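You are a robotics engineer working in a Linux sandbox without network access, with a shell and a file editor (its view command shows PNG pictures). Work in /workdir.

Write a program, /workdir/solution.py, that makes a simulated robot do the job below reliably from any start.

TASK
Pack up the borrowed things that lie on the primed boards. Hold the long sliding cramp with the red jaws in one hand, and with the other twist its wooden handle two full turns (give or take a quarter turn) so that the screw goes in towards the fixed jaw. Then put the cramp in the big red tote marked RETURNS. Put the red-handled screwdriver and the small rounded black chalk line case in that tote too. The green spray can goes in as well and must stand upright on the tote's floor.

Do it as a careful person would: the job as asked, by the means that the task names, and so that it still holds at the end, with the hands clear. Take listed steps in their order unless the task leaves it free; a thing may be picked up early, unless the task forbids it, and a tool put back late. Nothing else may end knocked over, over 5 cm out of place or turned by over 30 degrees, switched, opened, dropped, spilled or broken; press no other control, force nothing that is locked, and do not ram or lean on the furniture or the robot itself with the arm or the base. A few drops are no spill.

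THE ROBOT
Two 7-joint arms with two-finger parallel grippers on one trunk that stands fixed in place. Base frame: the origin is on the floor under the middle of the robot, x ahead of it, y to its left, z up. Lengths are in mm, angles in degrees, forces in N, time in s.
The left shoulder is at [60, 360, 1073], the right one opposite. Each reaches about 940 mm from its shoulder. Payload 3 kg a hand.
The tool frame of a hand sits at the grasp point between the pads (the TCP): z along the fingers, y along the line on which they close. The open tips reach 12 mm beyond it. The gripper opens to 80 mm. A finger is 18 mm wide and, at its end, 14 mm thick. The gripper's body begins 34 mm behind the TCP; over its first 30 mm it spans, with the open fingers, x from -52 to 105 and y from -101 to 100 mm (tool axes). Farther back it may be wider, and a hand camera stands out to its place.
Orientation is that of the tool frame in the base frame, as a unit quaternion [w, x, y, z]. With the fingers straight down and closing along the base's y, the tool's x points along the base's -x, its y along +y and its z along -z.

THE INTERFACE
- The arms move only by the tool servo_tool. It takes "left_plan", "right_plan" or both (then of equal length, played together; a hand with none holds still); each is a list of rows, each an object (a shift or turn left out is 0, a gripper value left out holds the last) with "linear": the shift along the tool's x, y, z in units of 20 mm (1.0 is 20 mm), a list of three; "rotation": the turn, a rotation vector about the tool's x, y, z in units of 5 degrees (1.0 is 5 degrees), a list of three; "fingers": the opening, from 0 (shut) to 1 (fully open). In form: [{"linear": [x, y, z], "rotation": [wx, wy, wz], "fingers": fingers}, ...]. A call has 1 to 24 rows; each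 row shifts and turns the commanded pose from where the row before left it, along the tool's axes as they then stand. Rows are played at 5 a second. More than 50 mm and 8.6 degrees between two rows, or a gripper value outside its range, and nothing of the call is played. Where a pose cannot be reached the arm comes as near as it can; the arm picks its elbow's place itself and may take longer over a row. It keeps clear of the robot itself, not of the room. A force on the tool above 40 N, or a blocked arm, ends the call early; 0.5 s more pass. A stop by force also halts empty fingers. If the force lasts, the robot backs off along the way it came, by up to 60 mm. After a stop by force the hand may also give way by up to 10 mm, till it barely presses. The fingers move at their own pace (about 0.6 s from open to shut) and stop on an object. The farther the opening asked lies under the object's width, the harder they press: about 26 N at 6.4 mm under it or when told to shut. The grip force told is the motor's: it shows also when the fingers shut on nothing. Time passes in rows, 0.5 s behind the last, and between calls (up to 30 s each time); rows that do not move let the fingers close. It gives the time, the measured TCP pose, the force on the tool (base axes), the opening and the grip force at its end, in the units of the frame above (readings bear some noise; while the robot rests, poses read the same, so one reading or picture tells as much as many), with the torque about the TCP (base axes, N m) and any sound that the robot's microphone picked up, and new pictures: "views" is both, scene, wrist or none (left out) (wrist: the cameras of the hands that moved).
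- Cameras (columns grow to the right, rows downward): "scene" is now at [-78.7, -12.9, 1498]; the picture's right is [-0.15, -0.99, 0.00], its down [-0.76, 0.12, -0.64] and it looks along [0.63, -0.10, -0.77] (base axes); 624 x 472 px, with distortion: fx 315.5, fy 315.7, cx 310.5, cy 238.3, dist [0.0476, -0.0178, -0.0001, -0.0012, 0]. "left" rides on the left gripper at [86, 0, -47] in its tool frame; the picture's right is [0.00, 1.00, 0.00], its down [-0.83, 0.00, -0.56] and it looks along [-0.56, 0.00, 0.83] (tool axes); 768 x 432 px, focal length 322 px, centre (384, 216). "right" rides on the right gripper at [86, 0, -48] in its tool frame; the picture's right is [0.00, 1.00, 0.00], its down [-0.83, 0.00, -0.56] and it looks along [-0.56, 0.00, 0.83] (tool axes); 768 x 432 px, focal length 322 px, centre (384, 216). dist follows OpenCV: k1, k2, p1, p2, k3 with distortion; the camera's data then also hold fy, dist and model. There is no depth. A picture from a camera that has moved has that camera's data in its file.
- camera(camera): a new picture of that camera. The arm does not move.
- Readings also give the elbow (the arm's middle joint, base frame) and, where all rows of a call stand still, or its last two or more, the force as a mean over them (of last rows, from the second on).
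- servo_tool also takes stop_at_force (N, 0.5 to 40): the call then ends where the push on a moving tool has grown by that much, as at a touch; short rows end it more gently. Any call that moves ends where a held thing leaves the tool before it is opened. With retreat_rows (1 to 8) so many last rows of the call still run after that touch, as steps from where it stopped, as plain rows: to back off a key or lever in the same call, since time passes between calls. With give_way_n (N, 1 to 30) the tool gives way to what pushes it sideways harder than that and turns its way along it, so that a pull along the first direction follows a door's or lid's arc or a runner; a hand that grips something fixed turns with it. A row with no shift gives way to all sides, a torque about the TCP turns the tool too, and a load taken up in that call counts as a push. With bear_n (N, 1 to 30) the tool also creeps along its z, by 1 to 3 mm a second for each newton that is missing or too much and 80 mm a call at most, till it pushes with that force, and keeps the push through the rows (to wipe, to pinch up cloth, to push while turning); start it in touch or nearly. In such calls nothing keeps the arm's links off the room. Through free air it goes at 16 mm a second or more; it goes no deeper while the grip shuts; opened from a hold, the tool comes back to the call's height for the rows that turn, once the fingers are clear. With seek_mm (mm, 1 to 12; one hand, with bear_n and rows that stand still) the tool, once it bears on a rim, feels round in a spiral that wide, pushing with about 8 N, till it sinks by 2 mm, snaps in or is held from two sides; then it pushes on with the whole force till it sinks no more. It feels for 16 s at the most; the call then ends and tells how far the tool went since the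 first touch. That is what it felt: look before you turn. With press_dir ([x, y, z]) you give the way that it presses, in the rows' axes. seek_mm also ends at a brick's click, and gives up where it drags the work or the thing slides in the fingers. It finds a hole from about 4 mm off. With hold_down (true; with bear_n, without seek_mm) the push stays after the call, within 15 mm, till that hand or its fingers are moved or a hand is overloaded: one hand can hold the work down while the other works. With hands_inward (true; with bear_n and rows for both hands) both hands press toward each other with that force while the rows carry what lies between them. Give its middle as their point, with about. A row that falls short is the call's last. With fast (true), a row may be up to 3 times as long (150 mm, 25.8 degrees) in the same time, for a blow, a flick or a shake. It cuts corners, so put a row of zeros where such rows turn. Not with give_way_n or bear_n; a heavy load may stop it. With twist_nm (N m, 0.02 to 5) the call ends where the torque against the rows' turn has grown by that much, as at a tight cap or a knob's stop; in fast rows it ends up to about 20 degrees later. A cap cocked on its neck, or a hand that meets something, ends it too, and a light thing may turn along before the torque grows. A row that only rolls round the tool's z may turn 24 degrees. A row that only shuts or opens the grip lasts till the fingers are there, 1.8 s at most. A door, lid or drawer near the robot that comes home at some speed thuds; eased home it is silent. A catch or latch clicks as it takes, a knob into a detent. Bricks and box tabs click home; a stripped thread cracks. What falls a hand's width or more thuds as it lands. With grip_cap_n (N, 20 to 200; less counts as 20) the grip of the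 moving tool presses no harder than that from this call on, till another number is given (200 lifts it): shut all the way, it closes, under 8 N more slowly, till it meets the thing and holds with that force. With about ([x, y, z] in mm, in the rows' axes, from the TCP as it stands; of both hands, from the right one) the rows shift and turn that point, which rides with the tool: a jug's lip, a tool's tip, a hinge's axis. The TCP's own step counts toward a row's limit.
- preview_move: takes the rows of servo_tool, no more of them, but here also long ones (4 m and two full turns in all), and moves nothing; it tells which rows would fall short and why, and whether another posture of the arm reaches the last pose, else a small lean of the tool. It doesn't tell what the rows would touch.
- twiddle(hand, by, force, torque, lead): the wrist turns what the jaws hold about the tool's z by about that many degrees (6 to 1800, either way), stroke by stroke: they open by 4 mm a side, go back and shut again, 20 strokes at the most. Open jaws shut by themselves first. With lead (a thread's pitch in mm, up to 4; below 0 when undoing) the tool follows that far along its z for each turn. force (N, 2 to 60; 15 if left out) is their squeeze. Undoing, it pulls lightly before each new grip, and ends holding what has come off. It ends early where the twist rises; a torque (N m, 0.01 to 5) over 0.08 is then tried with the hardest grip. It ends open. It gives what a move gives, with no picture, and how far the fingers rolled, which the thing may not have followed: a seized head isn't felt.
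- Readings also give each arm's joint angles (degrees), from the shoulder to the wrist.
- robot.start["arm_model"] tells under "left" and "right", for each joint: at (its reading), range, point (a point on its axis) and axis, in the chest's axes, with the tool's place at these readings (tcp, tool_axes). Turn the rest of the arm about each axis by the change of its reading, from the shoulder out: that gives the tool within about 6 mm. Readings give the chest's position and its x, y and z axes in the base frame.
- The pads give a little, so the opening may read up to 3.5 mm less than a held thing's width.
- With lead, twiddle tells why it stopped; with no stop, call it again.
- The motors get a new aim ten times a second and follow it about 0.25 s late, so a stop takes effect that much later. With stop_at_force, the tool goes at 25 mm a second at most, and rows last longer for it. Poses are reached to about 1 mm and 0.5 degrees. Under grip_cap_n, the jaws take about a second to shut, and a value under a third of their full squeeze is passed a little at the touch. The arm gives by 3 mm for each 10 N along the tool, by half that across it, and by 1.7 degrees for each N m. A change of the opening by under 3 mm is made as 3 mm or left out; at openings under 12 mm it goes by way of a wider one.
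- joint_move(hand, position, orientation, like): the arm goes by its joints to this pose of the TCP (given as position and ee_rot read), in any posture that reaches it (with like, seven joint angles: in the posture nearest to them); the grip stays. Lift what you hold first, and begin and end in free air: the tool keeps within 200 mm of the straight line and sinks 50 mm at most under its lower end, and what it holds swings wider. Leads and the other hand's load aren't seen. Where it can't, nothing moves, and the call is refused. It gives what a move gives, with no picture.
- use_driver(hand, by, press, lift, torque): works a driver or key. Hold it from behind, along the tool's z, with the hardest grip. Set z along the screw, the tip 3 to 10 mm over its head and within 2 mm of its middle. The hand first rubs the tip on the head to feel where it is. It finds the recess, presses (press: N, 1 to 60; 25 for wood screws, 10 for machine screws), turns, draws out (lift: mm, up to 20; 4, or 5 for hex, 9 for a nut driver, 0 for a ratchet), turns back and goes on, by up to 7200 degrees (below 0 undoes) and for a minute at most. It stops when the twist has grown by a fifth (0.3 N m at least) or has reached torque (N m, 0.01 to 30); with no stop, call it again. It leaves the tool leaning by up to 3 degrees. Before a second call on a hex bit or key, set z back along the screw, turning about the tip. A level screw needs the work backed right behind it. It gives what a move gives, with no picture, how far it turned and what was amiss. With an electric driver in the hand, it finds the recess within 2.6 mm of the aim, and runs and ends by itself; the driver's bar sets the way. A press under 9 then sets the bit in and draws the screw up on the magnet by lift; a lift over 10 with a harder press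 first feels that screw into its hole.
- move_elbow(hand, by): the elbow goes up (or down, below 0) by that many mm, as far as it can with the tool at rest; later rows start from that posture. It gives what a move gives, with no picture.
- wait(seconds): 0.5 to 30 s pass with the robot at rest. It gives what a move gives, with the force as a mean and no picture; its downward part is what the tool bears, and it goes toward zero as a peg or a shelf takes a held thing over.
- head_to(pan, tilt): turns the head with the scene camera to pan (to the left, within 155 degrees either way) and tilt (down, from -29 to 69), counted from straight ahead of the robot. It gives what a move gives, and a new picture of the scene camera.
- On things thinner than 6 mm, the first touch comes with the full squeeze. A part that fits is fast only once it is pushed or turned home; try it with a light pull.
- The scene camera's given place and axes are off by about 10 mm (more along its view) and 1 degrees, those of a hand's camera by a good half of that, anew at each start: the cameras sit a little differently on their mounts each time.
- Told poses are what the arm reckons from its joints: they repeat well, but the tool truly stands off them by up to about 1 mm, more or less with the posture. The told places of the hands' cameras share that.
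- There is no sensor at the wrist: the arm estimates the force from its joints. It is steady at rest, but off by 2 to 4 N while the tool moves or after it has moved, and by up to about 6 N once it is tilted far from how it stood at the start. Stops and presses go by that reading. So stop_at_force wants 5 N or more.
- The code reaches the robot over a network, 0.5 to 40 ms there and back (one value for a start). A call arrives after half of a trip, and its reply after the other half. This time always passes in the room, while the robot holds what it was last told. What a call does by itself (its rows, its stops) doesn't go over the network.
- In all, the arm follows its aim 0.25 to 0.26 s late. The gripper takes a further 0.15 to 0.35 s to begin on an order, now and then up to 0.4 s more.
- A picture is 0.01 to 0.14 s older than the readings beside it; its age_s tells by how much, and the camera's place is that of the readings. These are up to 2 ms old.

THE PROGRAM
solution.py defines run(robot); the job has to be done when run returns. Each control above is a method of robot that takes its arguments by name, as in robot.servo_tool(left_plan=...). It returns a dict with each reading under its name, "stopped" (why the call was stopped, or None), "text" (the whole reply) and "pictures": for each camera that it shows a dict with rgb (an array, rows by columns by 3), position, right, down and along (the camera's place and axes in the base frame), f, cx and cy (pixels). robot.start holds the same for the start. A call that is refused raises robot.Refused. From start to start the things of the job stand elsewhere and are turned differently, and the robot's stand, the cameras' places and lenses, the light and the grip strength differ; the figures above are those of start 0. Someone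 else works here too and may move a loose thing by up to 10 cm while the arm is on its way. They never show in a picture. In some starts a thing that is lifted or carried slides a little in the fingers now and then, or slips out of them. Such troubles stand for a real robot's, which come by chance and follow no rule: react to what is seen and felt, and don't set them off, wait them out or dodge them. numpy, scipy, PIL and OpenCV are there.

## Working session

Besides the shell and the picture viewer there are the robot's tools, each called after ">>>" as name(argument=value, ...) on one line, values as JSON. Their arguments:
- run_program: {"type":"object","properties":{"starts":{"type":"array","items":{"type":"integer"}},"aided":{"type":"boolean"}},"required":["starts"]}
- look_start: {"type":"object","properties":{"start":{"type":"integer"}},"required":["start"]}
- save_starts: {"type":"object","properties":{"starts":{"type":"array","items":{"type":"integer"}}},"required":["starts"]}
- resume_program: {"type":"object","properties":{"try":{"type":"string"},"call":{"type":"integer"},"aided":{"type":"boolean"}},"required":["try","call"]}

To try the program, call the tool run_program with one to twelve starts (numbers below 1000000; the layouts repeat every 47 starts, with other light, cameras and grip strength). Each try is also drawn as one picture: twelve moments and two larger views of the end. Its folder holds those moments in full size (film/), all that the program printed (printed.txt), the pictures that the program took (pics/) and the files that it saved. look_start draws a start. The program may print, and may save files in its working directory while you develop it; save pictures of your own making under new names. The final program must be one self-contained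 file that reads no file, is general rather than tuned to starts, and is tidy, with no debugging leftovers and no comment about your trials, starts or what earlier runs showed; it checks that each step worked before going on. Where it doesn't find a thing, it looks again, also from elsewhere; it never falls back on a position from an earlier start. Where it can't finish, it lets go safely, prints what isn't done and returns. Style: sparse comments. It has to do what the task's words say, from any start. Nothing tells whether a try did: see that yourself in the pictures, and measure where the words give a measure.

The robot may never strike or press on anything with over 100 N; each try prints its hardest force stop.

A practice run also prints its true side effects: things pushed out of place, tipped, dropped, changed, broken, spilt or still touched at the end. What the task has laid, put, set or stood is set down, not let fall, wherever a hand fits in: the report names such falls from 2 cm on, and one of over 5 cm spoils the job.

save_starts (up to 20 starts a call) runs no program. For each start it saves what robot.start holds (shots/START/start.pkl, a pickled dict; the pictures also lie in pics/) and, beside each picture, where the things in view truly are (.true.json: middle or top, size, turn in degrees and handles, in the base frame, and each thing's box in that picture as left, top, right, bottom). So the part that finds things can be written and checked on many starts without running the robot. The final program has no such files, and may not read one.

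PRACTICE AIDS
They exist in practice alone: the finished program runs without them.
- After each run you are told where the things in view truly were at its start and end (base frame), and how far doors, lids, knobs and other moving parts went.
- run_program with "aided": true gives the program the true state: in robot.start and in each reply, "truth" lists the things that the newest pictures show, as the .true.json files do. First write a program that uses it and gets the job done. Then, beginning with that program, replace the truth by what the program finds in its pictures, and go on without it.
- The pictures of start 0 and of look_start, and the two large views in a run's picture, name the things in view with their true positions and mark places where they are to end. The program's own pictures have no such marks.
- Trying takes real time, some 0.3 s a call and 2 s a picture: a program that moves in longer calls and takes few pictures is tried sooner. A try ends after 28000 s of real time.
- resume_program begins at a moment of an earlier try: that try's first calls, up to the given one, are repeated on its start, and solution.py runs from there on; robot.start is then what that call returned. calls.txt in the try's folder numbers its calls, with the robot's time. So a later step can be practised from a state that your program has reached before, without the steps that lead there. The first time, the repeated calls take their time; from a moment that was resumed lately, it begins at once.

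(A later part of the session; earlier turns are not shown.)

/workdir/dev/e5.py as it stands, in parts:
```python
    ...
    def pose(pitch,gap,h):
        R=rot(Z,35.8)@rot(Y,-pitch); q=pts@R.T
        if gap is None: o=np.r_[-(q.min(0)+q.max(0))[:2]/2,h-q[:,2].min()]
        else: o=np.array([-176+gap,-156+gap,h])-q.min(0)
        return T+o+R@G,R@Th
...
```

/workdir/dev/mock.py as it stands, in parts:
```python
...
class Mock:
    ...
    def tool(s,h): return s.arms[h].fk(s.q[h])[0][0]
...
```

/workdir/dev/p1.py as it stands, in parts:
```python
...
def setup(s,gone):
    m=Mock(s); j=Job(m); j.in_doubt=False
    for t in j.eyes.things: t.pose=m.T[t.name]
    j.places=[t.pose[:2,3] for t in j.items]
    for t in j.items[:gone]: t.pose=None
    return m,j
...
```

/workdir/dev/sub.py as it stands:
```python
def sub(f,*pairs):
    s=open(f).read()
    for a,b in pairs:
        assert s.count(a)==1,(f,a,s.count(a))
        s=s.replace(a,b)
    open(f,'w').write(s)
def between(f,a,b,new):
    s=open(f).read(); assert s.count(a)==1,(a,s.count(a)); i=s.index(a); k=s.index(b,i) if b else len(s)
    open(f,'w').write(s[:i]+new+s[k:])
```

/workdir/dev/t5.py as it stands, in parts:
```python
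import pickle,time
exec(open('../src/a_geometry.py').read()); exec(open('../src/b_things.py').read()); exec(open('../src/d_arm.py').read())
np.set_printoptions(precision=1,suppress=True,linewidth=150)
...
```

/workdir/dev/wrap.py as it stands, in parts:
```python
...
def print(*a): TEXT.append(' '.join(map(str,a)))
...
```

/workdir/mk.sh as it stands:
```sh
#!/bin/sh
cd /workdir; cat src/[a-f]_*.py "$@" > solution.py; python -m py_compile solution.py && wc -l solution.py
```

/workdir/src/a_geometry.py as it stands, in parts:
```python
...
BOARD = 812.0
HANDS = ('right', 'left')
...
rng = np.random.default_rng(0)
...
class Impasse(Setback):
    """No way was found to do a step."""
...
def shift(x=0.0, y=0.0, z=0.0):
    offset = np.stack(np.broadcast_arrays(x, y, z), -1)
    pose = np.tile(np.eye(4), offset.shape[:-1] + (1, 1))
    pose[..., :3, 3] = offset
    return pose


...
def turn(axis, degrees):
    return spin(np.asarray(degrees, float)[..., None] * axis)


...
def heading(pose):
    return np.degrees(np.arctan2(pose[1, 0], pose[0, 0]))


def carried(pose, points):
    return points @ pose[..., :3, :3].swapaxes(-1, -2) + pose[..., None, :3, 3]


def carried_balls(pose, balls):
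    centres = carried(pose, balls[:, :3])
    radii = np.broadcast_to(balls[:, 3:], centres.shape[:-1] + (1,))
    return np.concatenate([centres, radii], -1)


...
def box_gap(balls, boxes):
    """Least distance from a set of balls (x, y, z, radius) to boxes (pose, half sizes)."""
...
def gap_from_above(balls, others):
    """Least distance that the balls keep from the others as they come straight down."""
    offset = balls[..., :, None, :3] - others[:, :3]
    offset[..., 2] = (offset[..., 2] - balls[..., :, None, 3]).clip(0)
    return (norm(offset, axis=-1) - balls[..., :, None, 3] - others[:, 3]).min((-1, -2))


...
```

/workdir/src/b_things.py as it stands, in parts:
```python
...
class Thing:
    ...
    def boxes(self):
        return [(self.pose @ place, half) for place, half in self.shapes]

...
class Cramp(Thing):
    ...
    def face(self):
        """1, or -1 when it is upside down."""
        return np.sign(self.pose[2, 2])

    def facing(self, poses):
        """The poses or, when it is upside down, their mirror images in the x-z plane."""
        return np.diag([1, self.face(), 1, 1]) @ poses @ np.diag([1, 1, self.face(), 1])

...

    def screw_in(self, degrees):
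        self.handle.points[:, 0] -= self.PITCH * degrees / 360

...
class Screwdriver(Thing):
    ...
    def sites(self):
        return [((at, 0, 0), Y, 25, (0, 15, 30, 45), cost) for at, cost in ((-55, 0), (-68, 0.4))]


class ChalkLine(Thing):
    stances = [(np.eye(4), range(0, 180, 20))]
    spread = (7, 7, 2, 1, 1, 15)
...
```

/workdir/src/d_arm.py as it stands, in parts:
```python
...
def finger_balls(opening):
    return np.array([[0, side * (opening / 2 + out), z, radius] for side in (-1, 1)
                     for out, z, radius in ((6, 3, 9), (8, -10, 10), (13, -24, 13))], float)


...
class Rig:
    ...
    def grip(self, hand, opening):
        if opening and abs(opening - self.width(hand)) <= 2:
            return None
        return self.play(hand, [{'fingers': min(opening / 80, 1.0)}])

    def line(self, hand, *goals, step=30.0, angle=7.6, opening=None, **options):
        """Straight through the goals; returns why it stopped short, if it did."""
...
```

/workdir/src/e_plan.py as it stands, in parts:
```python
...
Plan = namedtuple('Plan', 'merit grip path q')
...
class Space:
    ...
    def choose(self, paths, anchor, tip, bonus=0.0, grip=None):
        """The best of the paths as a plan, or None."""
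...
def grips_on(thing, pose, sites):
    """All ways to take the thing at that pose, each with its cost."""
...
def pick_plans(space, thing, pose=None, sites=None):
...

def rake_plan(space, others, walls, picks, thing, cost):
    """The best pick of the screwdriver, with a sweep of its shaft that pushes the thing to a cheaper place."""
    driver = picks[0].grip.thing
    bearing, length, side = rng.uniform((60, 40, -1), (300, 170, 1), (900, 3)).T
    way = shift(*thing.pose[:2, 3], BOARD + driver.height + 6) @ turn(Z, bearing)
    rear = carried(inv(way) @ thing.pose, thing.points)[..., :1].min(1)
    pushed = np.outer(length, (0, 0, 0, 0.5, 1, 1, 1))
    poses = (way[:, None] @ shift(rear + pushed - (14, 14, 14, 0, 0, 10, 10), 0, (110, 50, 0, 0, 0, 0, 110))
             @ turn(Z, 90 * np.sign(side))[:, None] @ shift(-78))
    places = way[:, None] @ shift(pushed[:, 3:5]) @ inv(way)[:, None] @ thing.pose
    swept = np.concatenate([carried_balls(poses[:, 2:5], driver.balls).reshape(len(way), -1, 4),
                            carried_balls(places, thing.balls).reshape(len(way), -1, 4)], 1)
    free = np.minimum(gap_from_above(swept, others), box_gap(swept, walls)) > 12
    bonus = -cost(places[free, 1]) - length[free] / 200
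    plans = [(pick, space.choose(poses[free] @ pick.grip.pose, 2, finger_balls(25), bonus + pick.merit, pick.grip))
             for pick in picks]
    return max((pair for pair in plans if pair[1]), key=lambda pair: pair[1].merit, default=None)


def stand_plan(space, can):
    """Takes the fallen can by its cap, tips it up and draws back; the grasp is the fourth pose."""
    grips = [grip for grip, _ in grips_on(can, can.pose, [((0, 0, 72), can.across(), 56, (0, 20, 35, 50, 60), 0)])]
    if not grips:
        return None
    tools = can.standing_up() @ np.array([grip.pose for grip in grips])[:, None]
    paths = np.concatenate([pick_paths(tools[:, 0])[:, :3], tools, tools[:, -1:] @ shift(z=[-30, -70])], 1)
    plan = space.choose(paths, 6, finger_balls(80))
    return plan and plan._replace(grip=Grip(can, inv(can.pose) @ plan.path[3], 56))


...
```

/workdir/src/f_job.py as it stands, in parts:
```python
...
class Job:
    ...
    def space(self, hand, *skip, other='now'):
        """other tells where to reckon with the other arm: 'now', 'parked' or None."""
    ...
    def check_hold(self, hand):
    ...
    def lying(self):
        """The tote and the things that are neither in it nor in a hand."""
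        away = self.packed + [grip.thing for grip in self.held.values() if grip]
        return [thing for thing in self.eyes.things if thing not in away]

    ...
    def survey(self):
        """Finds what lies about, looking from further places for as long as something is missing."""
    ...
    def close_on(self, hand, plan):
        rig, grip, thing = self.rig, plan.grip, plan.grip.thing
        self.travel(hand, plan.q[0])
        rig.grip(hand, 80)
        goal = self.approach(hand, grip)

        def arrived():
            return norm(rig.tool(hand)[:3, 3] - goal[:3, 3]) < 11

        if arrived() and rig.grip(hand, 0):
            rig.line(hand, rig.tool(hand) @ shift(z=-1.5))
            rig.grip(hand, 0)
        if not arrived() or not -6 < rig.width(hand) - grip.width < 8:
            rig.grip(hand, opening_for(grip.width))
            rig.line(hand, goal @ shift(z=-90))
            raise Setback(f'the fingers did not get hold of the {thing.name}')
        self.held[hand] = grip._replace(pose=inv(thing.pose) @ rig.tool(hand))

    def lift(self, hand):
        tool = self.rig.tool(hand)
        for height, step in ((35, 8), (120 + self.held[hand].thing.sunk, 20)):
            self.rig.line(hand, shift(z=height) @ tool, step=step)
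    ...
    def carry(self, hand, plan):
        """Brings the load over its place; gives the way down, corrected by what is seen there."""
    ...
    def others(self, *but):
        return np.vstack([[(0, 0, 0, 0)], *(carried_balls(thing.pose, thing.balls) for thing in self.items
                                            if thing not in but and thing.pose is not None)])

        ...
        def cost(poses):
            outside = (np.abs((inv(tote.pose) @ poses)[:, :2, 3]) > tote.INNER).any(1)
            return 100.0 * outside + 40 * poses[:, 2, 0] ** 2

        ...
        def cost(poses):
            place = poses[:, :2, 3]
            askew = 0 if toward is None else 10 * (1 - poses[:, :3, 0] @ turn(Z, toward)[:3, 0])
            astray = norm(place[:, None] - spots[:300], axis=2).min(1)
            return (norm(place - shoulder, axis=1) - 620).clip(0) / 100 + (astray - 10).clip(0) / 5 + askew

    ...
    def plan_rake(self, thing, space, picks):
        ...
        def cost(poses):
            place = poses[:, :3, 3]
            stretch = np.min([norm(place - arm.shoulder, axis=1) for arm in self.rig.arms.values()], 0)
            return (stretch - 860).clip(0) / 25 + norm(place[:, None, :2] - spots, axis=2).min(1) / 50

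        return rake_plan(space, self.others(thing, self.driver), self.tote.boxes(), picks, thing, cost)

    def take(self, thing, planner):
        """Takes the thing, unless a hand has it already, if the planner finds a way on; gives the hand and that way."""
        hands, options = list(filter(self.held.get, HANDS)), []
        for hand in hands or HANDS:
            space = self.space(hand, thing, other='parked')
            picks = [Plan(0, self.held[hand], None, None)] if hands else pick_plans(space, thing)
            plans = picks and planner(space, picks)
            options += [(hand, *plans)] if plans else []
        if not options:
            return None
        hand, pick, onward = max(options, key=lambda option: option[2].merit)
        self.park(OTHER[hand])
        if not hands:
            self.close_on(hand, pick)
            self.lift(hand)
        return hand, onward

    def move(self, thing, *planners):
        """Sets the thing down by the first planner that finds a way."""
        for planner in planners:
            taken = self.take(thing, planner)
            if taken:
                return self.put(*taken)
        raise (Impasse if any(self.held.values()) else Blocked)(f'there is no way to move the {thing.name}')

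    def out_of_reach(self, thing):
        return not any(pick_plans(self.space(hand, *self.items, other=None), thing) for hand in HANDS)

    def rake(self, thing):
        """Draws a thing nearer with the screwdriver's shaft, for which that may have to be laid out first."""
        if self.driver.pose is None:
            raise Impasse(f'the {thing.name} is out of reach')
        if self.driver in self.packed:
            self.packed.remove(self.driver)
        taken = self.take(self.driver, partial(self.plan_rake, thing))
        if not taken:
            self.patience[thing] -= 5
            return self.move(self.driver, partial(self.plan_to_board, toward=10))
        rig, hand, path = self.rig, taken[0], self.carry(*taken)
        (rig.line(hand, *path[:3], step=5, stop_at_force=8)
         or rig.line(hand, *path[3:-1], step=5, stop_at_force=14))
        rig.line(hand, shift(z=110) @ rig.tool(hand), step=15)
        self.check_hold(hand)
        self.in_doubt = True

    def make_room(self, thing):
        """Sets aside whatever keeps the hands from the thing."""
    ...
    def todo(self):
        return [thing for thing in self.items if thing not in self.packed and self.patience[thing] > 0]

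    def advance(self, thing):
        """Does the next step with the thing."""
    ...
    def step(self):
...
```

```bash
cd /workdir; sed -n 330,600p src/f_job.py; cat dev/wrap.py dev/m2.py dev/mock.py dev/p9.py dev/p1.py
```

```text
        rig.line(hand, shift(z=110) @ rig.tool(hand), step=15)
        self.check_hold(hand)
        self.in_doubt = True

    def make_room(self, thing):
        """Sets aside whatever keeps the hands from the thing."""
        for other in reversed(self.lying()[1:]):
            if other is thing or other.pose is None:
                continue
            picks = {hand: best(pick_plans(self.space(hand, thing, other, other='parked'), thing)) for hand in HANDS}
            hand = best_hand(picks)
            if hand:
                swept = self.rig.arms[hand].balls(picks[hand].q, np.vstack([PALM, finger_balls(80)])).reshape(-1, 4)
                swept = swept[swept[:, 2] - swept[:, 3] < BOARD + 2 * other.height + 25] + APART
                return self.move(other, partial(self.plan_to_board, reserved=swept))
        raise Impasse(f'no hand gets at the {thing.name}')

    def stand_can_up(self):
        rig, can = self.rig, self.can
        plans = {hand: stand_plan(self.space(hand, can, other='parked'), can) for hand in HANDS}
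        hand = best_hand(plans)
        if not hand:
            self.patience[can] -= 3
            return self.move(can, self.plan_to_board)
        self.park(OTHER[hand])
        self.close_on(hand, plans[hand])
        tools = can.standing_up() @ self.held[hand].pose
        rig.line(hand, *(shift(z=3) @ tools), step=8, angle=3)
        rig.line(hand, shift(z=-10) @ rig.tool(hand), step=1.5, stop_at_force=5)
        self.check_hold(hand)
        self.open_hand(hand, 80)
        rig.line(hand, rig.tool(hand) @ shift(z=-70), step=10)
        self.in_doubt = True

    # -- the cramp

    def plan_cramp_to_tote(self, space, grip):
        paths = np.repeat(cramp_rests(self.tote, self.cramp) @ grip.pose, 3, 0)
        return space.choose(paths, 4, finger_balls(grip.width + 14), grip=grip)

    def plan_cramp_picks(self, space, pose):
        """The picks whose grip also serves for laying the cramp in the tote."""
        alone = self.space('right', self.cramp, other='parked')
        options = [(pick, self.plan_cramp_to_tote(alone, pick.grip)) for pick in pick_plans(space, self.cramp, pose)]
        return [pick._replace(merit=pick.merit + put.merit) for pick, put in options if put]

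    def plan_deep_grip(self):
        """On the board the bar reaches only the finger tips, so the left hand first raises one end."""
        cramp, options = self.cramp, []
        left, right = self.space('left', cramp, other=None), self.space('right', cramp, other=None)
        for end, pivot in cramp.ENDS:
            tipped, sites = cramp.tipped(pivot, BOARD + RAISE), cramp.end_sites(end)
            raisings = pick_plans(left, cramp, sites=sites)
            for pick in self.plan_cramp_picks(right, tipped)[:4]:
                raisings += pick_plans(left.beside(right.arm, pick.q[3:4]), cramp, sites=sites)[:2]
            for raising in raisings:
                picks = self.plan_cramp_picks(right.beside(left.arm, raising.q[[0, 3]]), tipped)
                options += [(raising, inv(cramp.pose) @ tipped, pick) for pick in picks]
        return max(options, key=lambda option: option[0].merit + option[2].merit, default=None)

    def take_deep_grip(self, raising, tipping, pick):
        rig = self.rig
        self.park('right')
        self.close_on('left', raising)
        down = rig.tool('left')
        try:
            rig.line('left', self.cramp.pose @ tipping @ self.held['left'].pose, step=6)
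            self.check_hold('left')
            self.close_on('right', pick)
        finally:
            if self.held['left']:
                if not self.held['right']:
                    rig.line('left', down, step=4, stop_at_force=10)
                self.open_hand('left', 34)
                rig.line('left', rig.tool('left') @ shift(z=-90))
        self.park('left')

    def take_cramp(self):
        """By a deep grip if at all possible, as the twisting works the bar out of a shallow one."""
        plans = self.raisings < 3 and self.plan_deep_grip()
        if plans:
            self.raisings += 1
            self.take_deep_grip(*plans)
            self.raisings = self.relays = 0
        else:
            picks = self.plan_cramp_picks(self.space('right', self.cramp, other='parked'), self.cramp.pose)
            if not picks or self.relays < 3:
                self.raisings, self.relays = 0, self.relays + 1
                return self.move(self.cramp, partial(self.plan_to_board, toward=75))
            self.park('left')
            self.close_on('right', best(picks))
        self.lift('right')

    def measure_cramp(self, path):
        """Finds how the cramp sits in the right hand, from both ends of the left hand's stroke."""
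        rig, views = self.rig, []
        for tool in (path[-1], path[0]):
            rig.line('left', *turning(rig.tool('left'), tool))
            views.append(self.eyes.view('left'))
        self.check_hold('right')
        if not self.refit_grip('right', views + [self.eyes.view('right')]):
            raise Setback('the cramp is not seen in the hand')

    def strokes(self, path):
        """Turns the handle on, a quarter turn at a time, for as long as all feels right."""
        rig = self.rig
        while self.turned < TWIST - 20:
            rig.grip('left', 0)
            if not 16 < rig.width('left') < 24:
                raise Setback('the fingers are not on the handle')
            start = rig.tool('left')
            stopped = rig.line('left', start @ turn(X, -min(STROKE, TWIST - self.turned)))
            gained = -rotation_of(inv(start) @ rig.tool('left'))[0]
            amiss = rig.width('left') < 16 or rig.width('right') < 14
            self.turned += gained / 2 if amiss else gained
            self.cramp.screw_in(gained)
            if stopped or amiss:
                raise Setback('a stroke at the handle went amiss')
            rig.grip('left', 40)
            if self.turned < TWIST - 20:
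                rig.line('left', path[2])

    def twist(self):
        rig = self.rig
        self.park('left')
        holder, twister = self.space('right', other=None), self.space('left', self.cramp, other=None)
        plan = twist_plan(holder, twister, self.held['right'])
        if not plan:
            raise Setback('there is no room to work the handle')
        self.travel('right', plan.q[0])
        plan = self.space('left', self.cramp).choose(
            twist_paths(self.cramp.pose, np.arange(65, 116, 10)), 4, finger_balls(80))
        if not plan:
            raise Setback('the left hand does not reach the handle')
        stroke = inv(self.cramp.pose) @ plan.path
        self.travel('left', plan.q[-1])
        rig.grip('left', 80)
        self.measure_cramp(plan.path)
        path = self.cramp.pose @ stroke
        try:
            if rig.line('left', path[0], path[2], step=5, opening=44, stop_at_force=8):
                raise Setback('the left hand met the cramp on its way to the handle')
            self.strokes(path)
        finally:
            rig.grip('left', 44)
            rig.line('left', rig.tool('left') @ shift(z=-90), opening=80)
            self.check_hold('right')
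        self.measure_cramp(path)

    def lay_cramp(self):
        self.park('left')
        plan = self.plan_cramp_to_tote(self.space('right'), self.held['right'])
        if not plan:
            return self.move(self.cramp, partial(self.plan_to_board, toward=75))
        rig, path = self.rig, self.carry('right', plan)
        (rig.line('right', *path[:3], step=5, stop_at_force=10)
         or rig.line('right', *path[3:], step=2.5, angle=1, stop_at_force=12))
        self.check_hold('right')
        if rig.tool('right')[2, 3] > path[5, 2, 3] + 8:
            rig.line('right', path[2], path[0], step=15)
            self.check_hold('right')
            raise Setback('the cramp met something on its way down')
        self.release('right', 200)

    # -- the whole

    def todo(self):
        return [thing for thing in self.items if thing not in self.packed and self.patience[thing] > 0]

    def advance(self, thing):
        """Does the next step with the thing."""
        grip = self.held['left'] or self.held['right']
        if grip and grip.thing is not thing or self.held['left'] and thing is self.cramp:
            self.move(grip.thing, self.plan_to_board)
        elif thing.pose is None:
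            raise Impasse(f'the {thing.name} is not to be seen')
        elif thing is self.can and not grip and not thing.upright():
            self.stand_can_up()
        elif thing is not self.cramp:
            self.move(thing, self.plan_to_tote, self.plan_to_board)
        elif not grip:
            self.take_cramp()
        elif self.turned < TWIST - 20:
            self.twist()
        else:
            self.lay_cramp()

    def step(self):
        todo = self.todo()
        if self.in_doubt:
            return self.survey()
        if self.cramp not in todo and not any(self.held.values()):
            for thing in (self.chalk, self.can):
                if thing in todo and thing.pose is not None and not thing.sunk and self.out_of_reach(thing):
                    self.task = thing
                    return self.rake(thing)
        try:
            self.advance(self.task)
        except Blocked:
            self.make_room(self.task)

    def let_go(self, hand):
        """Sets the load down on the boards or, failing that, on whatever is below it."""
        self.in_doubt = False
        try:
            self.move(self.held[hand].thing, self.plan_to_board)
        except Setback:
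            if self.held[hand]:
                tool = self.rig.tool(hand)
                self.rig.line(hand, shift(z=BOARD - tool[2, 3]) @ tool, step=4, stop_at_force=8)
                self.open_hand(hand, 80)
        self.in_doubt = True

    def run(self):
        while self.todo():
            self.task, effort = self.todo()[0], 1
            try:
                self.step()
            except Setback as setback:
                print(f'Setback: {setback}.')
                self.in_doubt, effort = True, 8 if isinstance(setback, Impasse) else 1
            self.patience[self.task] -= effort
        for hand in filter(self.held.get, HANDS):
            self.let_go(hand)
        self.rise()
        for hand in HANDS:
            with suppress(Setback):
                self.park(hand)
        if self.turned < TWIST - 20:
            print(f'Not done: the handle has been turned by only {self.turned:.0f} degrees.')
        for thing in self.items:
            if thing not in self.packed:
                print(f'Not done: the {thing.name} is not packed as asked.')


def turning(start, goal):
    """Way points round the handle, 90 mm from it."""
    hub = start @ shift(z=90)
    vector = rotation_of(inv(start) @ goal)
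    return [hub @ spin(vector * k) @ shift(z=-90) for k in (0.25, 0.5, 0.75)] + [goal]


def run(robot):
    Job(robot).run()

import pickle,time
NAMES={'sliding cramp':'cramp','screwdriver':'screwdriver','black chalk line':'chalk line','primer spray can':'spray can','returns tote':'tote'}
TEXT=[]; _print=print
def print(*a): TEXT.append(' '.join(map(str,a)))
LOG=[]; J={'tag':'','truth':{}}
def fmt(e,d=0): return '['+' '.join(f'{v:.{d}f}' for v in e)+']'
def now(): return f"{J['job'].rig.state['t']:.0f}"
_view=Eyes.view
def view(self,name):
    v=_view(self,name); st=self.rig.state; j=J['job']
    T=st.get('truth') or []; T=T['things'] if isinstance(T,dict) else T
    for t in T:
        if t['name']!='tote': J['truth'][NAMES.get(t['name'],t['name'])]=t
    pic=dict(st['pictures'][name]); pic['rgb']=cv2.imencode('.png',np.ascontiguousarray(pic['rgb']))[1]
    LOG.append(dict(cam=name,tag=J['tag'],state={**{k:x for k,x in st.items() if k not in('arm_model','pictures')},'pictures':{name:pic}},
        held={h:g and (g.thing.name,g.pose) for h,g in j.held.items()},poses={t.name:t.pose for t in self.things},packed=[t.name for t in j.packed],
        cams={n:(c.pose,c.white) for n,c in self.cameras.items()},cov=self.covariance.copy()))
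    return v
Eyes.view=view
def terr(t):
    x=J['truth'].get(t.name)
    if t.pose is None: return 'NONE'
    return fmt(t.pose[:3,3]-x['centre'])+(f"t{x['tilt']}" if x['tilt'] else '') if x else ''
_follow=Eyes.follow
def follow(self,thing,views,*a):
    b=thing.pose; F=[]; fit=self.fit; self.fit=lambda *x:(F.append(fit(*x)),F[-1])[1]
    r=_follow(self,thing,views,*a); del self.fit; F=[f for f in F if f.poses[thing] is thing.pose]+F; d=inv(b)@thing.pose
    if thing.name!='tote' or not r: print(f"   #{len(LOG)-1} {thing.name[:5]} {'' if r else 'UNSEEN '}s{F[0].seen[thing]:.1f} m{F[0].match[thing]:.2f} d{fmt(np.r_[d[:3,3],rotation_of(d)])} e{terr(thing)}")
    return r
Eyes.follow=follow
_call=Rig.call
def call(self,control,**a):
    try: r=_call(self,control,**a)
    except Setback as s: print(now(),str(s)[:70]); raise
    if r and 'as much as was asked' not in r: print(now(),control,str(r)[:100])
    elif r: print('   touch',fmt(self.tool('left' if 'left_plan' in a else 'right')[:3,3]))
    if control=='joint_move':
        e=np.abs(self.joints(a['hand'])-a['like']).max()
        if e>25: print(now(),'posture off',round(e),fmt(a['like']),fmt(self.joints(a['hand'])))
    return r
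Rig.call=call
def _w(n):
    f=getattr(Job,n)
    def g(self,*a):
        J['tag']=n
        if n=='close_on': print(now(),'pick',a[0],a[1].grip.thing.name,f'{a[1].merit:.1f}',fmt(a[1].path[3,:3,2],1))
        elif n=='put': print(now(),'put',a[0],f'{a[1].merit:.1f}',fmt(a[1].path[-1,:3,3]))
        elif n in('twist','lay_cramp','stand_can_up','make_room','rake'): print(now(),n)
        r=f(self,*a)
        if n=='survey': print(now(),'survey',*[terr(t) for t in self.lying()])
        if n=='twist': print('   turned',round(self.turned),J['truth'].get('sliding cramp handle',{}).get('now'),'grip',fmt(self.held['right'].pose[:3,3]))
        return r
    setattr(Job,n,g)
for _n in ('close_on','put','twist','lay_cramp','survey','release','measure_cramp','stand_can_up','make_room','rake'): _w(_n)
def run(robot):
    J['job']=Job(robot); t0=time.time()
    try: J['job'].run()
    finally:
        print(now(),'end; real',round(time.time()-t0),'cpu',round(time.process_time()))
        open('log.txt','w').write('\n'.join(TEXT)+'\n'); _print(sum(t.startswith('Setb') for t in TEXT),'setbacks',*[t for t in TEXT if t.startswith('Not')])
        pickle.dump((robot.start['arm_model'],LOG),open('log.pkl','wb'))
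exec(open('/workdir/dev/load.py').read()); exec(open('/workdir/dev/mock.py').read())
import io,contextlib
OUT=[]
def _w(n):
    f=getattr(Job,n)
    def g(self,*a):
        if n=='close_on': OUT.append(f"{a[0][0].upper()}:{a[1].grip.thing.name[:3]}{np.degrees(np.arccos(min(1,-a[1].path[3,2,2]))):.0f}")
        else: OUT.append(n.upper())
        return f(self,*a)
    setattr(Job,n,g)
for n in ('close_on','stand_can_up','rake'): _w(n)
for arg in sys.argv[1:]:
    s,*mods=arg.split(':'); s=int(s); m=Mock(s)
    for mod in mods:
        if mod=='flip': m.T['cramp']=m.T['cramp']@turn(X,180)
        elif mod[0]=='c': m.T['cramp']=shift(*map(float,mod[1:].split(',')[:2]),823)@turn(Z,float(mod.split(',')[2]))
        elif mod[0]=='l': m.T['spray can']=shift(*m.T['spray can'][:2,3],840)@turn(Z,float(mod[1:]))@turn(Y,90)
        elif mod[0]=='k': m.T['chalk line'][:2,3]=list(map(float,mod[1:].split(',')))
    true_eyes(m); OUT.clear(); t0=time.time(); b=io.StringIO()
    with contextlib.redirect_stdout(b): j=Job(m); j.run()
    print(arg,*OUT,m.T['spray can'][:2,3].round(),f'miss{m.worst:.0f}' if m.worst else '',f'{time.time()-t0:.0f}s',*dict.fromkeys(b.getvalue().split('\n')),flush=True)
"""Kinematic stand-in: mock.py START [extra files]; runs solution-like source with true poses."""
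class Mock:
    class Refused(Exception): pass
    def __init__(s,n):
        s.start,s.T=start(n); s.st=dict(s.start); s.arms={h:Arm(s.start,h) for h in HANDS}; s.q={h:np.array(s.start[f'{h}_joint angles']) for h in HANDS}
        s.w={h:80.1 for h in HANDS}; s.att={h:None for h in HANDS}; s.t=0; s.worst=0; s.trace=[]
        s.things={t.name:t for t in (Tote(),Cramp(),Screwdriver(),ChalkLine(),Can())}
        s.start.update(s.reply())
    def tool(s,h): return s.arms[h].fk(s.q[h])[0][0]
    def reply(s):
        r=dict(t=s.t,stopped=None,text='',pictures=s.start['pictures'])
        for h in HANDS[::-1]:
            T=s.tool(h); r.update({f'{h}_position':T[:3,3].tolist(),f'{h}_ee_rot':np.roll(Rotation.from_matrix(T[:3,:3]).as_quat(),1).tolist(),f'{h}_width':s.w[h],f'{h}_joint angles':s.q[h].tolist(),f'{h}_contact_force':[0,0,0],f'{h}_ft_torque':[0,0,0],f'{h}_grip_force':0})
            if s.att[h]: s.T[s.att[h][0]]=T@s.att[h][1]
        back={v:k for k,v in NAMES.items()}
        r['truth']=[dict(name=back[n],centre=P[:3,3].tolist(),yaw=heading(P)-(90 if n=='tote' else 0),tilt=0) for n,P in s.T.items()]
        return r
    def camera(s,camera): return s.reply()
    def wait(s,seconds): return s.reply()
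    def head_to(s,**k): return s.reply()
    def preview_move(s,**k): return s.reply()
    def joint_move(s,hand,position,orientation,like): s.q[hand]=np.array(like); s.t+=2; return s.reply()
    def servo_tool(s,left_plan=None,right_plan=None,**k):
        for h,rows in (('left',left_plan),('right',right_plan)):
            if not rows: continue
            assert len(rows)<=24; T=s.tool(h); s.t+=.5+.2*len(rows)
            for r in rows:
                l,w=np.multiply(r.get('linear',[0,0,0]),20),np.multiply(r.get('rotation',[0,0,0]),5); assert norm(l)<=50 and norm(w)<=8.6
                T=T@shift(*l)@spin(w); q,m=s.arms[h].ik(T[None],s.q[h][None],6); s.q[h]=q[0]
                if m[0]>3: s.worst=max(s.worst,m[0])
                if s.att[h] and s.att[h][0]=='screwdriver':
                    D=T@s.att[h][1]
                    for n in ('chalk line','spray can'):
                        b=carried(inv(D)@s.T[n],s.things[n].points); c=(inv(D)@s.T[n])[:3,3]; sg=np.sign(c[1]); pen=2.5-(b[:,1]*sg).min()
                        if 0<pen<15 and 0<c[0]<117 and D[2,3]<840 and abs(D[2,0])<.05 and s.T[n][0,3]>700 and s.T[n][1,3]>s.T['tote'][1,3]+170: s.T[n]=shift(*(D[:3,1]*sg*pen*(1,1,0)))@s.T[n]
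                if 'fingers' in r:
                    assert 0<=r['fingers']<=1
                    s.w[h]=80*r['fingers']
                    if r['fingers']: s.att[h]=None
                    else:
                        for n,P in s.T.items():
                            t=s.things[n]; t.pose=P
                            if n!='tote' and box_gap(np.r_[T[:3,3],5][None],t.boxes())<0:
                                s.w[h]={'cramp':18,'screwdriver':24,'chalk line':40 if abs(T[:3,1]@P[:3,1])>.7 else 69,'spray can':55}[n]
                                if not(h=='left' and s.att['right']): s.att[h]=(n,inv(T)@P)
        return s.reply()
def true_eyes(m):
    def locate(self,things,views,tumbled):
        for t in things: t.pose=m.T[t.name].copy()
    Eyes.locate=locate; Eyes.follow=lambda *a:True; Eyes.has_moved=lambda *a:False
    Eyes.view=lambda self,name:name; Eyes.guesses=lambda self,t,v:[m.T[t.name]]
exec(open('/workdir/dev/p1.py').read().split("if __name__")[0])
for s,name,pos in ((12,'can',None),(20,'can',None),(5,'chalk',(990,98)),(5,'chalk',(1000,200))):
    m,j=setup(s,1); t=getattr(j,name); d=j.driver
    if pos: t.pose[:2,3]=pos
    print(s,name,*[f"{x.name[:3]} {x.pose[0,3]:.0f},{x.pose[1,3]:.0f},{heading(x.pose):.0f}" for x in j.eyes.things if x.pose is not None],sep='|')
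    G=grips_on(d,d.pose,[((at,0,0),Y,25,(0,15,30,45,55,65),0) for at in (-68,-95)])
    for h in HANDS:
        sp=j.space(h,d,other='parked'); out=[]
        for g,c in G:
            if g.pose[0,2]<-.01: continue
            r=j.plan_rake(t,sp,[Plan(0,g,None,None)])
            if r: mv=(r[1].path[4]-r[1].path[2])[:2,3]; out.append(f"{g.pose[0,3]:.0f},{g.pose[0,0]:+.0f}/{np.degrees(np.arcsin(g.pose[0,2])):.0f}:{r[1].merit:.1f}{np.round(mv).astype(int)}")
        print('  ',h,len(G),*out)
exec(open('/workdir/dev/load.py').read()); exec(open('/workdir/dev/mock.py').read())
def setup(s,gone):
    m=Mock(s); j=Job(m); j.in_doubt=False
    for t in j.eyes.things: t.pose=m.T[t.name]
    j.places=[t.pose[:2,3] for t in j.items]
    for t in j.items[:gone]: t.pose=None
    return m,j
if __name__=='__main__':
  for s,k in ((6,2),(9,2),(11,2),(24,2),(29,2),(37,2),(19,1),(30,1),(12,3),(20,3)):
    m,j=setup(s,k); t=j.items[k]
    print(s,*[f"{x.name[:3]} {x.pose[0,3]:.0f},{x.pose[1,3]:.0f},{heading(x.pose):.0f}" for x in j.eyes.things if x.pose is not None],sep='|')
    G=grips_on(t,t.pose,t.sites())
    for h in HANDS:
        sp=j.space(h,t,other='parked'); R=[g for g,c in G if sp.arm.in_reach(t.pose@g.pose)]
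        room=[box_gap(carried_balls(pick_paths(t.pose@g.pose),np.vstack([PALM,finger_balls(opening_for(g.width))])),sp.boxes).min() for g in R]
        print('   ',h,len(G),len(R),len(pick_plans(sp,t)),np.sort(room)[::-1][:6])
```

```bash
cd /workdir; cat dev/sub.py dev/load.py; cat > /tmp/ed.py <<'EOF'
exec(open('/workdir/dev/sub.py').read())
sub('src/b_things.py','''        return [((at, 0, 0), Y, 25, (0, 15, 30, 45), cost) for at, cost in ((-55, 0), (-68, 0.4))]
''','''        return [((at, 0, 0), Y, 25, (0, 15, 30, 45), cost) for at, cost in ((-55, 0), (-68, 0.4))]

    def rake_sites(self):
        return [((at, 0, 0), Y, 25, (0, 30, 45, 55), cost) for at, cost in ((-68, 0), (-92, 0.5))]
''')
sub('src/e_plan.py','''    free = np.minimum(gap_from_above(swept, others), box_gap(swept, walls)) > 12
''','''    free = np.minimum(gap_from_above(swept, others), box_gap(swept, walls)) > 12
    free &= cost(places[:, 1]) < cost(thing.pose[None]) - 1
''')
sub('src/f_job.py','''    def take(self, thing, planner):''','''    def take(self, thing, planner, sites=None):''')
sub('src/f_job.py','''if hands else pick_plans(space, thing)
''','''if hands else pick_plans(space, thing, sites=sites)
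''')
sub('src/f_job.py','''        if self.driver in self.packed:
            self.packed.remove(self.driver)
        taken = self.take(self.driver, partial(self.plan_rake, thing))
''','''        other = self.can if thing is self.chalk else self.chalk
        if self.within(other, thing, 190) and not self.out_of_reach(other):
            return self.move(other, partial(self.plan_to_board, reserved=np.array([[*thing.pose[:3, 3], 190]])))
        if self.driver in self.packed:
            self.packed.remove(self.driver)
        taken = self.take(self.driver, partial(self.plan_rake, thing), self.driver.rake_sites())
''')
sub('src/f_job.py','''    def out_of_reach(self, thing):''','''    def within(self, other, thing, distance):
        return other in self.lying() and other.pose is not None and norm((other.pose - thing.pose)[:2, 3]) < distance

    def out_of_reach(self, thing):''')
EOF
python /tmp/ed.py; ./mk.sh; export OMP_NUM_THREADS=1 OPENBLAS_NUM_THREADS=1
(timeout 560 python dev/m2.py 20 12 > /tmp/a.txt 2>&1 &) ; timeout 560 python dev/m2.py 5:k990,98 5:k1000,200; cat /tmp/a.txt
```

```text
def sub(f,*pairs):
    s=open(f).read()
    for a,b in pairs:
        assert s.count(a)==1,(f,a,s.count(a))
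        s=s.replace(a,b)
    open(f,'w').write(s)
def between(f,a,b,new):
    s=open(f).read(); assert s.count(a)==1,(a,s.count(a)); i=s.index(a); k=s.index(b,i) if b else len(s)
    open(f,'w').write(s[:i]+new+s[k:])
import pickle,time,json,glob,sys
for f in sorted(glob.glob('/workdir/src/[a-f]_*.py')): exec(compile(open(f).read(),f,'exec'))
np.set_printoptions(precision=1,suppress=True,linewidth=170)
NAMES={'sliding cramp':'cramp','screwdriver':'screwdriver','black chalk line':'chalk line','primer spray can':'spray can','returns tote':'tote'}
def true_poses(T):
    out={}
    for t in T:
        n=NAMES.get(t['name'])
        if n: out[n]=shift(*t['centre'])@turn(Z,t['yaw']+(90 if n=='tote' else 0))
    return out
def start(s):
    d=pickle.load(open(f'/workdir/shots/{s}/start.pkl','rb'))
    return d,true_poses(json.load(open(f'/workdir/shots/{s}/pics/000_scene.true.json'))['things'])
1639 solution.py
5:k990,98 L:cra0 R:cra10 RAKE L:scr15 RAKE L:scr15 RAKE L:scr15 RAKE L:scr15 RAKE R:scr0 RAKE R:scr15 RAKE L:scr15 RAKE R:scr0 RAKE R:scr0 RAKE R:scr15 R:scr15 L:spr50 [ 670. -164.]  280s Not done: the chalk line is not packed as asked. 
5:k1000,200 L:cra0 R:cra10 RAKE L:scr15 R:scr0 L:spr35 L:cha40 R:cha15 R:spr0 [ 631. -134.]  126s 
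20 L:cra0 R:cra10 RAKE R:scr15 RAKE R:scr15 RAKE R:scr15 RAKE R:scr15 RAKE R:scr15 RAKE R:scr15 R:scr15 L:cha40 R:cha30 [990.  30.]  188s Not done: the spray can is not packed as asked. 
12 L:cra0 R:cra10 RAKE L:scr15 R:scr15 L:cha0 R:cha0 L:spr65 R:spr20 [ 614. -182.]  133s Traceback (most recent call last):
  File "/tmp/ed.py", line 2, in <module>
    sub('src/b_things.py','''        return [((at, 0, 0), Y, 25, (0, 15, 30, 45), cost) for at, cost in ((-55, 0), (-68, 0.4))]
    ~~~^^^^^^^^^^^^^^^^^^^^^^^^^^^^^^^^^^^^^^^^^^^^^^^^^^^^^^^^^^^^^^^^^^^^^^^^^^^^^^^^^^^^^^^^^^^^^^^^^^^^^^^^^^^^^^^^^^^^^^^^
    ''','''        return [((at, 0, 0), Y, 25, (0, 15, 30, 45), cost) for at, cost in ((-55, 0), (-68, 0.4))]
    ^^^^^^^^^^^^^^^^^^^^^^^^^^^^^^^^^^^^^^^^^^^^^^^^^^^^^^^^^^^^^^^^^^^^^^^^^^^^^^^^^^^^^^^^^^^^^^^^^^^^^^^^^
    ...<2 lines>...
            return [((at, 0, 0), Y, 25, (0, 30, 45, 55), cost) for at, cost in ((-68, 0), (-92, 0.5))]
            ^^^^^^^^^^^^^^^^^^^^^^^^^^^^^^^^^^^^^^^^^^^^^^^^^^^^^^^^^^^^^^^^^^^^^^^^^^^^^^^^^^^^^^^^^^
    ''')
    ^^^^
  File "<string>", line 3, in sub
ValueError: too many values to unpack (expected 2)
```

```bash
cd /workdir; echo "def rep(f,a,b): sub(f,(a,b))" >> dev/sub.py; sed -i 's/^sub(/rep(/' /tmp/ed.py; python /tmp/ed.py && ./mk.sh && { export OMP_NUM_THREADS=1 OPENBLAS_NUM_THREADS=1
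(timeout 560 python dev/m2.py 20 12 > /tmp/a.txt 2>&1 &) ; timeout 560 python dev/m2.py 5:k990,98 5:k1000,200; cat /tmp/a.txt; }
```

```text
1649 solution.py
5:k990,98 L:cra0 R:cra10 RAKE L:spr35 RAKE L:scr30 RAKE L:scr30 L:scr30 R:scr15 L:cha50 R:cha15 R:spr0 [ 630. -134.]  113s 
5:k1000,200 L:cra15 R:cra10 RAKE L:spr35 RAKE L:scr30 L:scr30 R:scr15 L:cha30 R:cha30 R:spr0 [ 689. -139.]  170s 
20 L:cra0 R:cra10 RAKE L:cha40 RAKE R:scr15 RAKE L:scr30 RAKE R:scr0 RAKE L:scr15 RAKE L:scr15 RAKE L:scr15 RAKE R:scr15 R:scr0 R:cha0 [900. -79.]  189s Not done: the spray can is not packed as asked. 
```

```bash
cd /workdir; cat /tmp/a.txt; cat > /tmp/q.py <<'EOF'
exec(open('/workdir/dev/p1.py').read().split("if __name__")[0])
m,j=setup(20,0)
print(*[f"{x.name[:3]} {x.pose[0,3]:.0f},{x.pose[1,3]:.0f},{heading(x.pose):.0f}" for x in j.eyes.things if x.pose is not None],sep='|')
m,j=setup(20,3)
print('y   ',*[f'{y:4d}' for y in range(-80,200,30)])
for x in range(780,1000,30):
    row=[]
    for y in range(-80,200,30):
        j.can.pose=shift(x,y,902)
        row.append(''.join(h[0] if pick_plans(j.space(h,j.can,other=None),j.can) else '.' for h in HANDS))
    print(x,' ',*[f'{r:>4}' for r in row])
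EOF
OMP_NUM_THREADS=1 python /tmp/q.py
```

```text
20 L:cra0 R:cra10 RAKE L:cha40 RAKE R:scr15 RAKE L:scr30 RAKE R:scr0 RAKE L:scr15 RAKE L:scr15 RAKE L:scr15 RAKE R:scr15 R:scr0 R:cha0 [900. -79.]  189s Not done: the spray can is not packed as asked. 
tot 680,-260,0|cra 400,121,-90|scr 647,153,152|cha 904,63,84|spr 990,30,-141
y     -80  -50  -20   10   40   70  100  130  160  190
780     .l   rl   rl   rl   rl   rl   rl   rl   rl   rl
810     .l   rl   rl   rl   rl   rl   rl   rl   rl   rl
840     ..   rl   rl   rl   rl   rl   rl   rl   .l   .l
870     ..   .l   rl   rl   rl   rl   rl   .l   .l   .l
900     ..   .l   .l   rl   .l   .l   .l   .l   .l   .l
930     ..   ..   ..   ..   .l   .l   .l   .l   .l   .l
960     ..   ..   ..   ..   ..   ..   ..   .l   .l   .l
990     ..   ..   ..   ..   ..   ..   ..   ..   ..   ..
```

>>> look_start(start=20)

```text
t: 0.0
left_position: [555.5, 137.2, 1283.3]
left_ee_rot: [-0.001, 0.001, 1.0, 0.0]
left_contact_force: [0.0, 0.0, 0.0]
left_ft_torque: [0.0, 0.0, 0.0]
left_width: 80.0
left_grip_force: 0.1
left_joint angles: [18.1, -1.3, 6.0, 88.6, 0.1, 92.7, 24.0]
left_elbow: [128.9, 328.0, 1390.9]
right_position: [494.0, -246.4, 1327.2]
right_ee_rot: [-0.001, -0.002, 1.0, -0.001]
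right_contact_force: [0.0, 0.0, 0.0]
right_ft_torque: [0.0, 0.0, 0.0]
right_width: 80.0
right_grip_force: 0.0
right_joint angles: [7.4, -16.1, 5.8, 98.0, 1.5, 98.1, 13.1]
right_elbow: [50.1, -352.9, 1399.0]
chest position: [0.1, -0.0, 1072.9]
chest axes: [[1.0, -0.0002, 0.0], [0.0002, 1.0, 0.0], [0.0, 0.0, 1.0]]
head pan, tilt: [2.7, 44.4]
pictures: runs/024_start20/pics/000_scene.png, runs/024_start20/pics/000_right.png, runs/024_start20/pics/000_left.png
```

View /workdir/runs/024_start20/pics/000_scene.png

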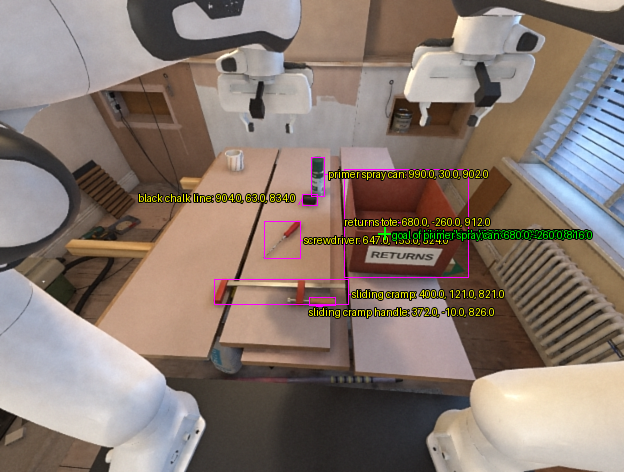

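```bash
cd /workdir; cp -r src src_bak5; cat > /tmp/ed.py <<'EOF'
exec(open('/workdir/dev/sub.py').read())
rep('src/b_things.py','''    def screw_in(self, degrees):''','''    def rake_sites(self):
        return [((at, 30, -4 * self.face()), Y, 18, (0, 20, 35), 0) for at in (-30, -5)]

    def rake_faces(self):
        """Where it can push a thing, along the x of each of these poses."""
        return self.facing(shift(-189.5, [-24 * self.face()]))

    def screw_in(self, degrees):''')
rep('src/b_things.py','''for at, cost in ((-68, 0), (-92, 0.5))]
''','''for at, cost in ((-68, 0), (-92, 0.5))]

    def rake_faces(self):
        return shift(78) @ turn(Z, [-90, 90])
''')
between('src/e_plan.py','def rake_plan','def stand_plan','''def rake_plan(space, others, walls, picks, thing, cost):
    """The best pick of a rake, with a sweep that pushes the thing to a cheaper place."""
    rake = picks[0].grip.thing
    bearing, length = rng.uniform((60, 40), (300, 170), (900, 2)).T
    way = shift(*thing.pose[:2, 3], BOARD + rake.height + 6) @ turn(Z, bearing)
    rear = carried(inv(way) @ thing.pose, thing.points)[..., :1].min(1)
    pushed = np.outer(length, (0, 0, 0, 0.5, 1, 1, 1))
    heights = (2 * thing.height + 40) * np.array([1, 0.5, 0, 0, 0, 0, 1])
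    poses = (way[:, None] @ shift(rear + pushed - (14, 14, 14, 0, 0, 10, 10), 0, heights)
             @ inv(rng.choice(rake.rake_faces(), len(way)))[:, None])
    places = way[:, None] @ shift(pushed[:, 3:5]) @ inv(way)[:, None] @ thing.pose
    swept = np.concatenate([carried_balls(poses[:, 2:5], rake.balls).reshape(len(way), -1, 4),
                            carried_balls(places, thing.balls).reshape(len(way), -1, 4)], 1)
    free = np.minimum(gap_from_above(swept, others), box_gap(swept, walls)) > 12
    free &= cost(places[:, 1]) < cost(thing.pose[None]) - 1
    bonus = -cost(places[free, 1]) - length[free] / 200
    plans = [(pick, space.choose(poses[free] @ pick.grip.pose, 2, finger_balls(25), bonus + pick.merit, pick.grip))
             for pick in picks]
    return max((pair for pair in plans if pair[1]), key=lambda pair: pair[1].merit, default=None)


''')
rep('src/f_job.py','''            return (stretch - 860).clip(0) / 25 + norm(place[:, None, :2] - spots, axis=2).min(1) / 50

        return rake_plan(space, self.others(thing, self.driver), self.tote.boxes(), picks, thing, cost)''','''            astray = norm(place[:, None, :2] - spots, axis=2).min(1)
            return (stretch - 860).clip(0) / 25 + (astray / 40) ** 2

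        return rake_plan(space, self.others(thing, picks[0].grip.thing), self.tote.boxes(), picks, thing, cost)''')
EOF
python /tmp/ed.py; cat > dev/p10.py <<'EOF'
exec(open('/workdir/dev/p1.py').read().split("if __name__")[0])
for s,name,pos in ((12,'can',None),(20,'can',None),(5,'chalk',(990,98)),(5,'chalk',(1000,200))):
    m,j=setup(s,0); t=getattr(j,name); d=j.cramp
    if pos: t.pose[:2,3]=pos; j.places.append(np.array(pos))
    print(s,name,*[f"{x.name[:3]} {x.pose[0,3]:.0f},{x.pose[1,3]:.0f},{heading(x.pose):.0f}" for x in j.eyes.things if x.pose is not None],sep='|')
    for o in j.items:
        if o not in (t,d): o.pose=None
    G=grips_on(d,d.pose,[((at,30,-4),Y,18,(0,20,35,45),0) for at in (-30,-5)])
    for h in HANDS:
        sp=j.space(h,d,other='parked'); out=[]
        for g,c in G:
            if g.pose[0,2]>.01: continue
            r=j.plan_rake(t,sp,[Plan(0,g,None,None)])
            if r: mv=(r[1].path[4]-r[1].path[2])[:2,3]; out.append(f"{g.pose[0,3]:.0f},{g.pose[0,0]:+.0f}/{np.degrees(np.arcsin(g.pose[0,2])):.0f}:{r[1].merit:.1f}{np.round(mv).astype(int)}")
        print('  ',h,len(G),*out)
EOF
OMP_NUM_THREADS=1 python dev/p10.py
```

```text
12|can|tot 680,-260,0|cra 400,121,-90|scr 581,74,-51|cha 736,221,139|spr 990,180,60
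   right 11
   left 11 -27,-1/-20:1.1[-124    3] -23,-1/-35:1.0[-129  -30] -2,-1/-20:1.1[-131  -17]
20|can|tot 680,-260,0|cra 400,121,-90|scr 647,153,152|cha 904,63,84|spr 990,30,-141
   right 11
   left 11 -23,-1/-35:0.3[-163   46] -2,-1/-20:0.7[-157   44]
5|chalk|tot 680,-210,0|cra 400,171,-90|scr 539,225,108|cha 990,98,3|spr 925,187,-170
   right 11
   left 11 -27,-1/-20:0.8[-154   44] -23,-1/-35:0.5[-161   34] -2,-1/-20:0.7[-165   29]
5|chalk|tot 680,-210,0|cra 400,171,-90|scr 539,225,108|cha 1000,200,3|spr 925,187,-170
   right 11
   left 11 -27,-1/-20:0.9[-151    3] -23,-1/-35:0.8[-151  -23] -2,-1/-20:0.9[-148  -13]
```

```bash
cd /workdir; cat > /tmp/ed.py <<'EOF'
exec(open('/workdir/dev/sub.py').read())
rep('src/b_things.py','''self.facing(shift(-189.5, [-24 * self.face()]))''','''self.facing(shift(-189.5, -24 * self.face()) @ turn(Y, [0, 6, 12]))''')
rep('src/b_things.py','''shift(78) @ turn(Z, [-90, 90])''','''shift(78) @ turn(Z, [-90, 90, -90, 90]) @ turn(Y, [0, 0, -10, -10])''')
between('src/f_job.py','    def within(self','    def make_room','''    def out_of_reach(self, thing):
        return (thing in self.todo() and thing.pose is not None and not thing.sunk
                and not any(pick_plans(self.space(hand, *self.items, other=None), thing) for hand in HANDS))

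    def rake(self, thing, tool):
        """Draws the thing nearer with the tool, or first clears the way; tells whether either was possible."""
        for other in self.lying()[2:]:
            if other not in (thing, tool) and other.pose is not None and not self.out_of_reach(other):
                if norm((other.pose - thing.pose)[:2, 3]) < 190:
                    self.move(other, partial(self.plan_to_board, reserved=np.array([[*thing.pose[:3, 3], 260]])))
                    return True
        taken = tool.pose is not None and self.take(tool, partial(self.plan_rake, thing), tool.rake_sites())
        if not taken:
            return False
        rig, hand, path = self.rig, taken[0], self.carry(*taken)
        (rig.line(hand, *path[:3], step=5, stop_at_force=8)
         or rig.line(hand, *path[3:-1], step=5, stop_at_force=14))
        rig.line(hand, shift(z=path[-1, 2, 3] - path[-2, 2, 3]) @ rig.tool(hand), step=15)
        self.check_hold(hand)
        self.in_doubt = True
        return True

    def bring_nearer(self, thing):
        """With the cramp's jaw while that is at hand, later with the screwdriver; tells whether a step was made."""
        if self.cramp in self.todo():
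            return self.rake(thing, self.cramp)
        if self.driver.pose is None:
            raise Impasse(f'the {thing.name} is out of reach')
        if not self.rake(thing, self.driver):
            self.patience[thing] -= 5
            self.move(self.driver, partial(self.plan_to_board, toward=10))
        return True

''')
between('src/f_job.py','    def step(self):','    def let_go','''    def step(self):
        if self.in_doubt:
            return self.survey()
        for self.task in (self.chalk, self.can):
            if not any(self.held.values()) and self.out_of_reach(self.task) and self.bring_nearer(self.task):
                return None
        self.task = self.todo()[0]
        try:
            self.advance(self.task)
        except Blocked:
            self.make_room(self.task)

''')
rep('src/f_job.py','''        self.held[hand] = grip._replace(pose=inv(thing.pose) @ rig.tool(hand))

    def lift''','''        self.held[hand] = grip._replace(pose=inv(thing.pose) @ rig.tool(hand))
        if thing in self.packed:
            self.packed.remove(thing)

    def lift''')
EOF
python /tmp/ed.py; python - <<'EOF'
import re
s=open('/workdir/dev/mock.py').read()
a=s.index("                if s.att[h] and s.att[h][0]=='screwdriver':"); b=s.index("                if 'fingers' in r:")
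s=s[:a]+'''                if s.att[h] and s.att[h][0] in('screwdriver','cramp'):
                    tl=s.things[s.att[h][0]]; tl.pose=T@s.att[h][1]
                    for F in tl.pose@tl.rake_faces():
                        for n in ('chalk line','spray can'):
                            b=carried(inv(F)@s.T[n],s.things[n].points); c=(inv(F)@s.T[n])[:3,3]; pen=2-b[:,0].min()
                            if 0<pen<15 and c[0]>0 and abs(c[1])<30 and F[2,3]<840 and abs(F[2,0])<.03 and s.T[n][0,3]>700 and s.T[n][1,3]>s.T['tote'][1,3]+170: s.T[n]=shift(*(F[:3,0]*pen*(1,1,0)))@s.T[n]
'''+s[b:]
open('/workdir/dev/mock.py','w').write(s)
EOF
./mk.sh && { export OMP_NUM_THREADS=1 OPENBLAS_NUM_THREADS=1
timeout 560 python dev/m2.py 20 12 > /tmp/a.txt 2>&1 & timeout 560 python dev/m2.py 5:k990,98 5:k1000,200; wait; cat /tmp/a.txt; }
```

```text
1668 solution.py
5:k990,98 RAKE L:spr35 RAKE L:cra10 RAKE L:cra20 L:cra28 L:cra15 R:cra0 R:spr20 R:scr0 L:cha30 R:cha0 R:spr20 [ 601. -137.]  208s 
5:k1000,200 RAKE L:spr35 RAKE L:spr0 RAKE L:cra20 L:cra15 R:cra28 L:spr0 R:scr0 L:spr0 L:cha30 R:spr20 [ 636. -118.]  229s 
20 RAKE L:cha40 RAKE L:cra0 R:cra10 RAKE R:scr15 RAKE L:scr15 RAKE R:scr15 RAKE L:scr15 RAKE R:scr15 RAKE R:scr15 R:scr0 R:cha30 [990.  30.]  200s Not done: the spray can is not packed as asked. 
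12 RAKE L:cra35 L:cra15 R:cra0 R:scr15 L:cha15 R:cha0 L:spr20 [ 621. -159.]  148s 
```

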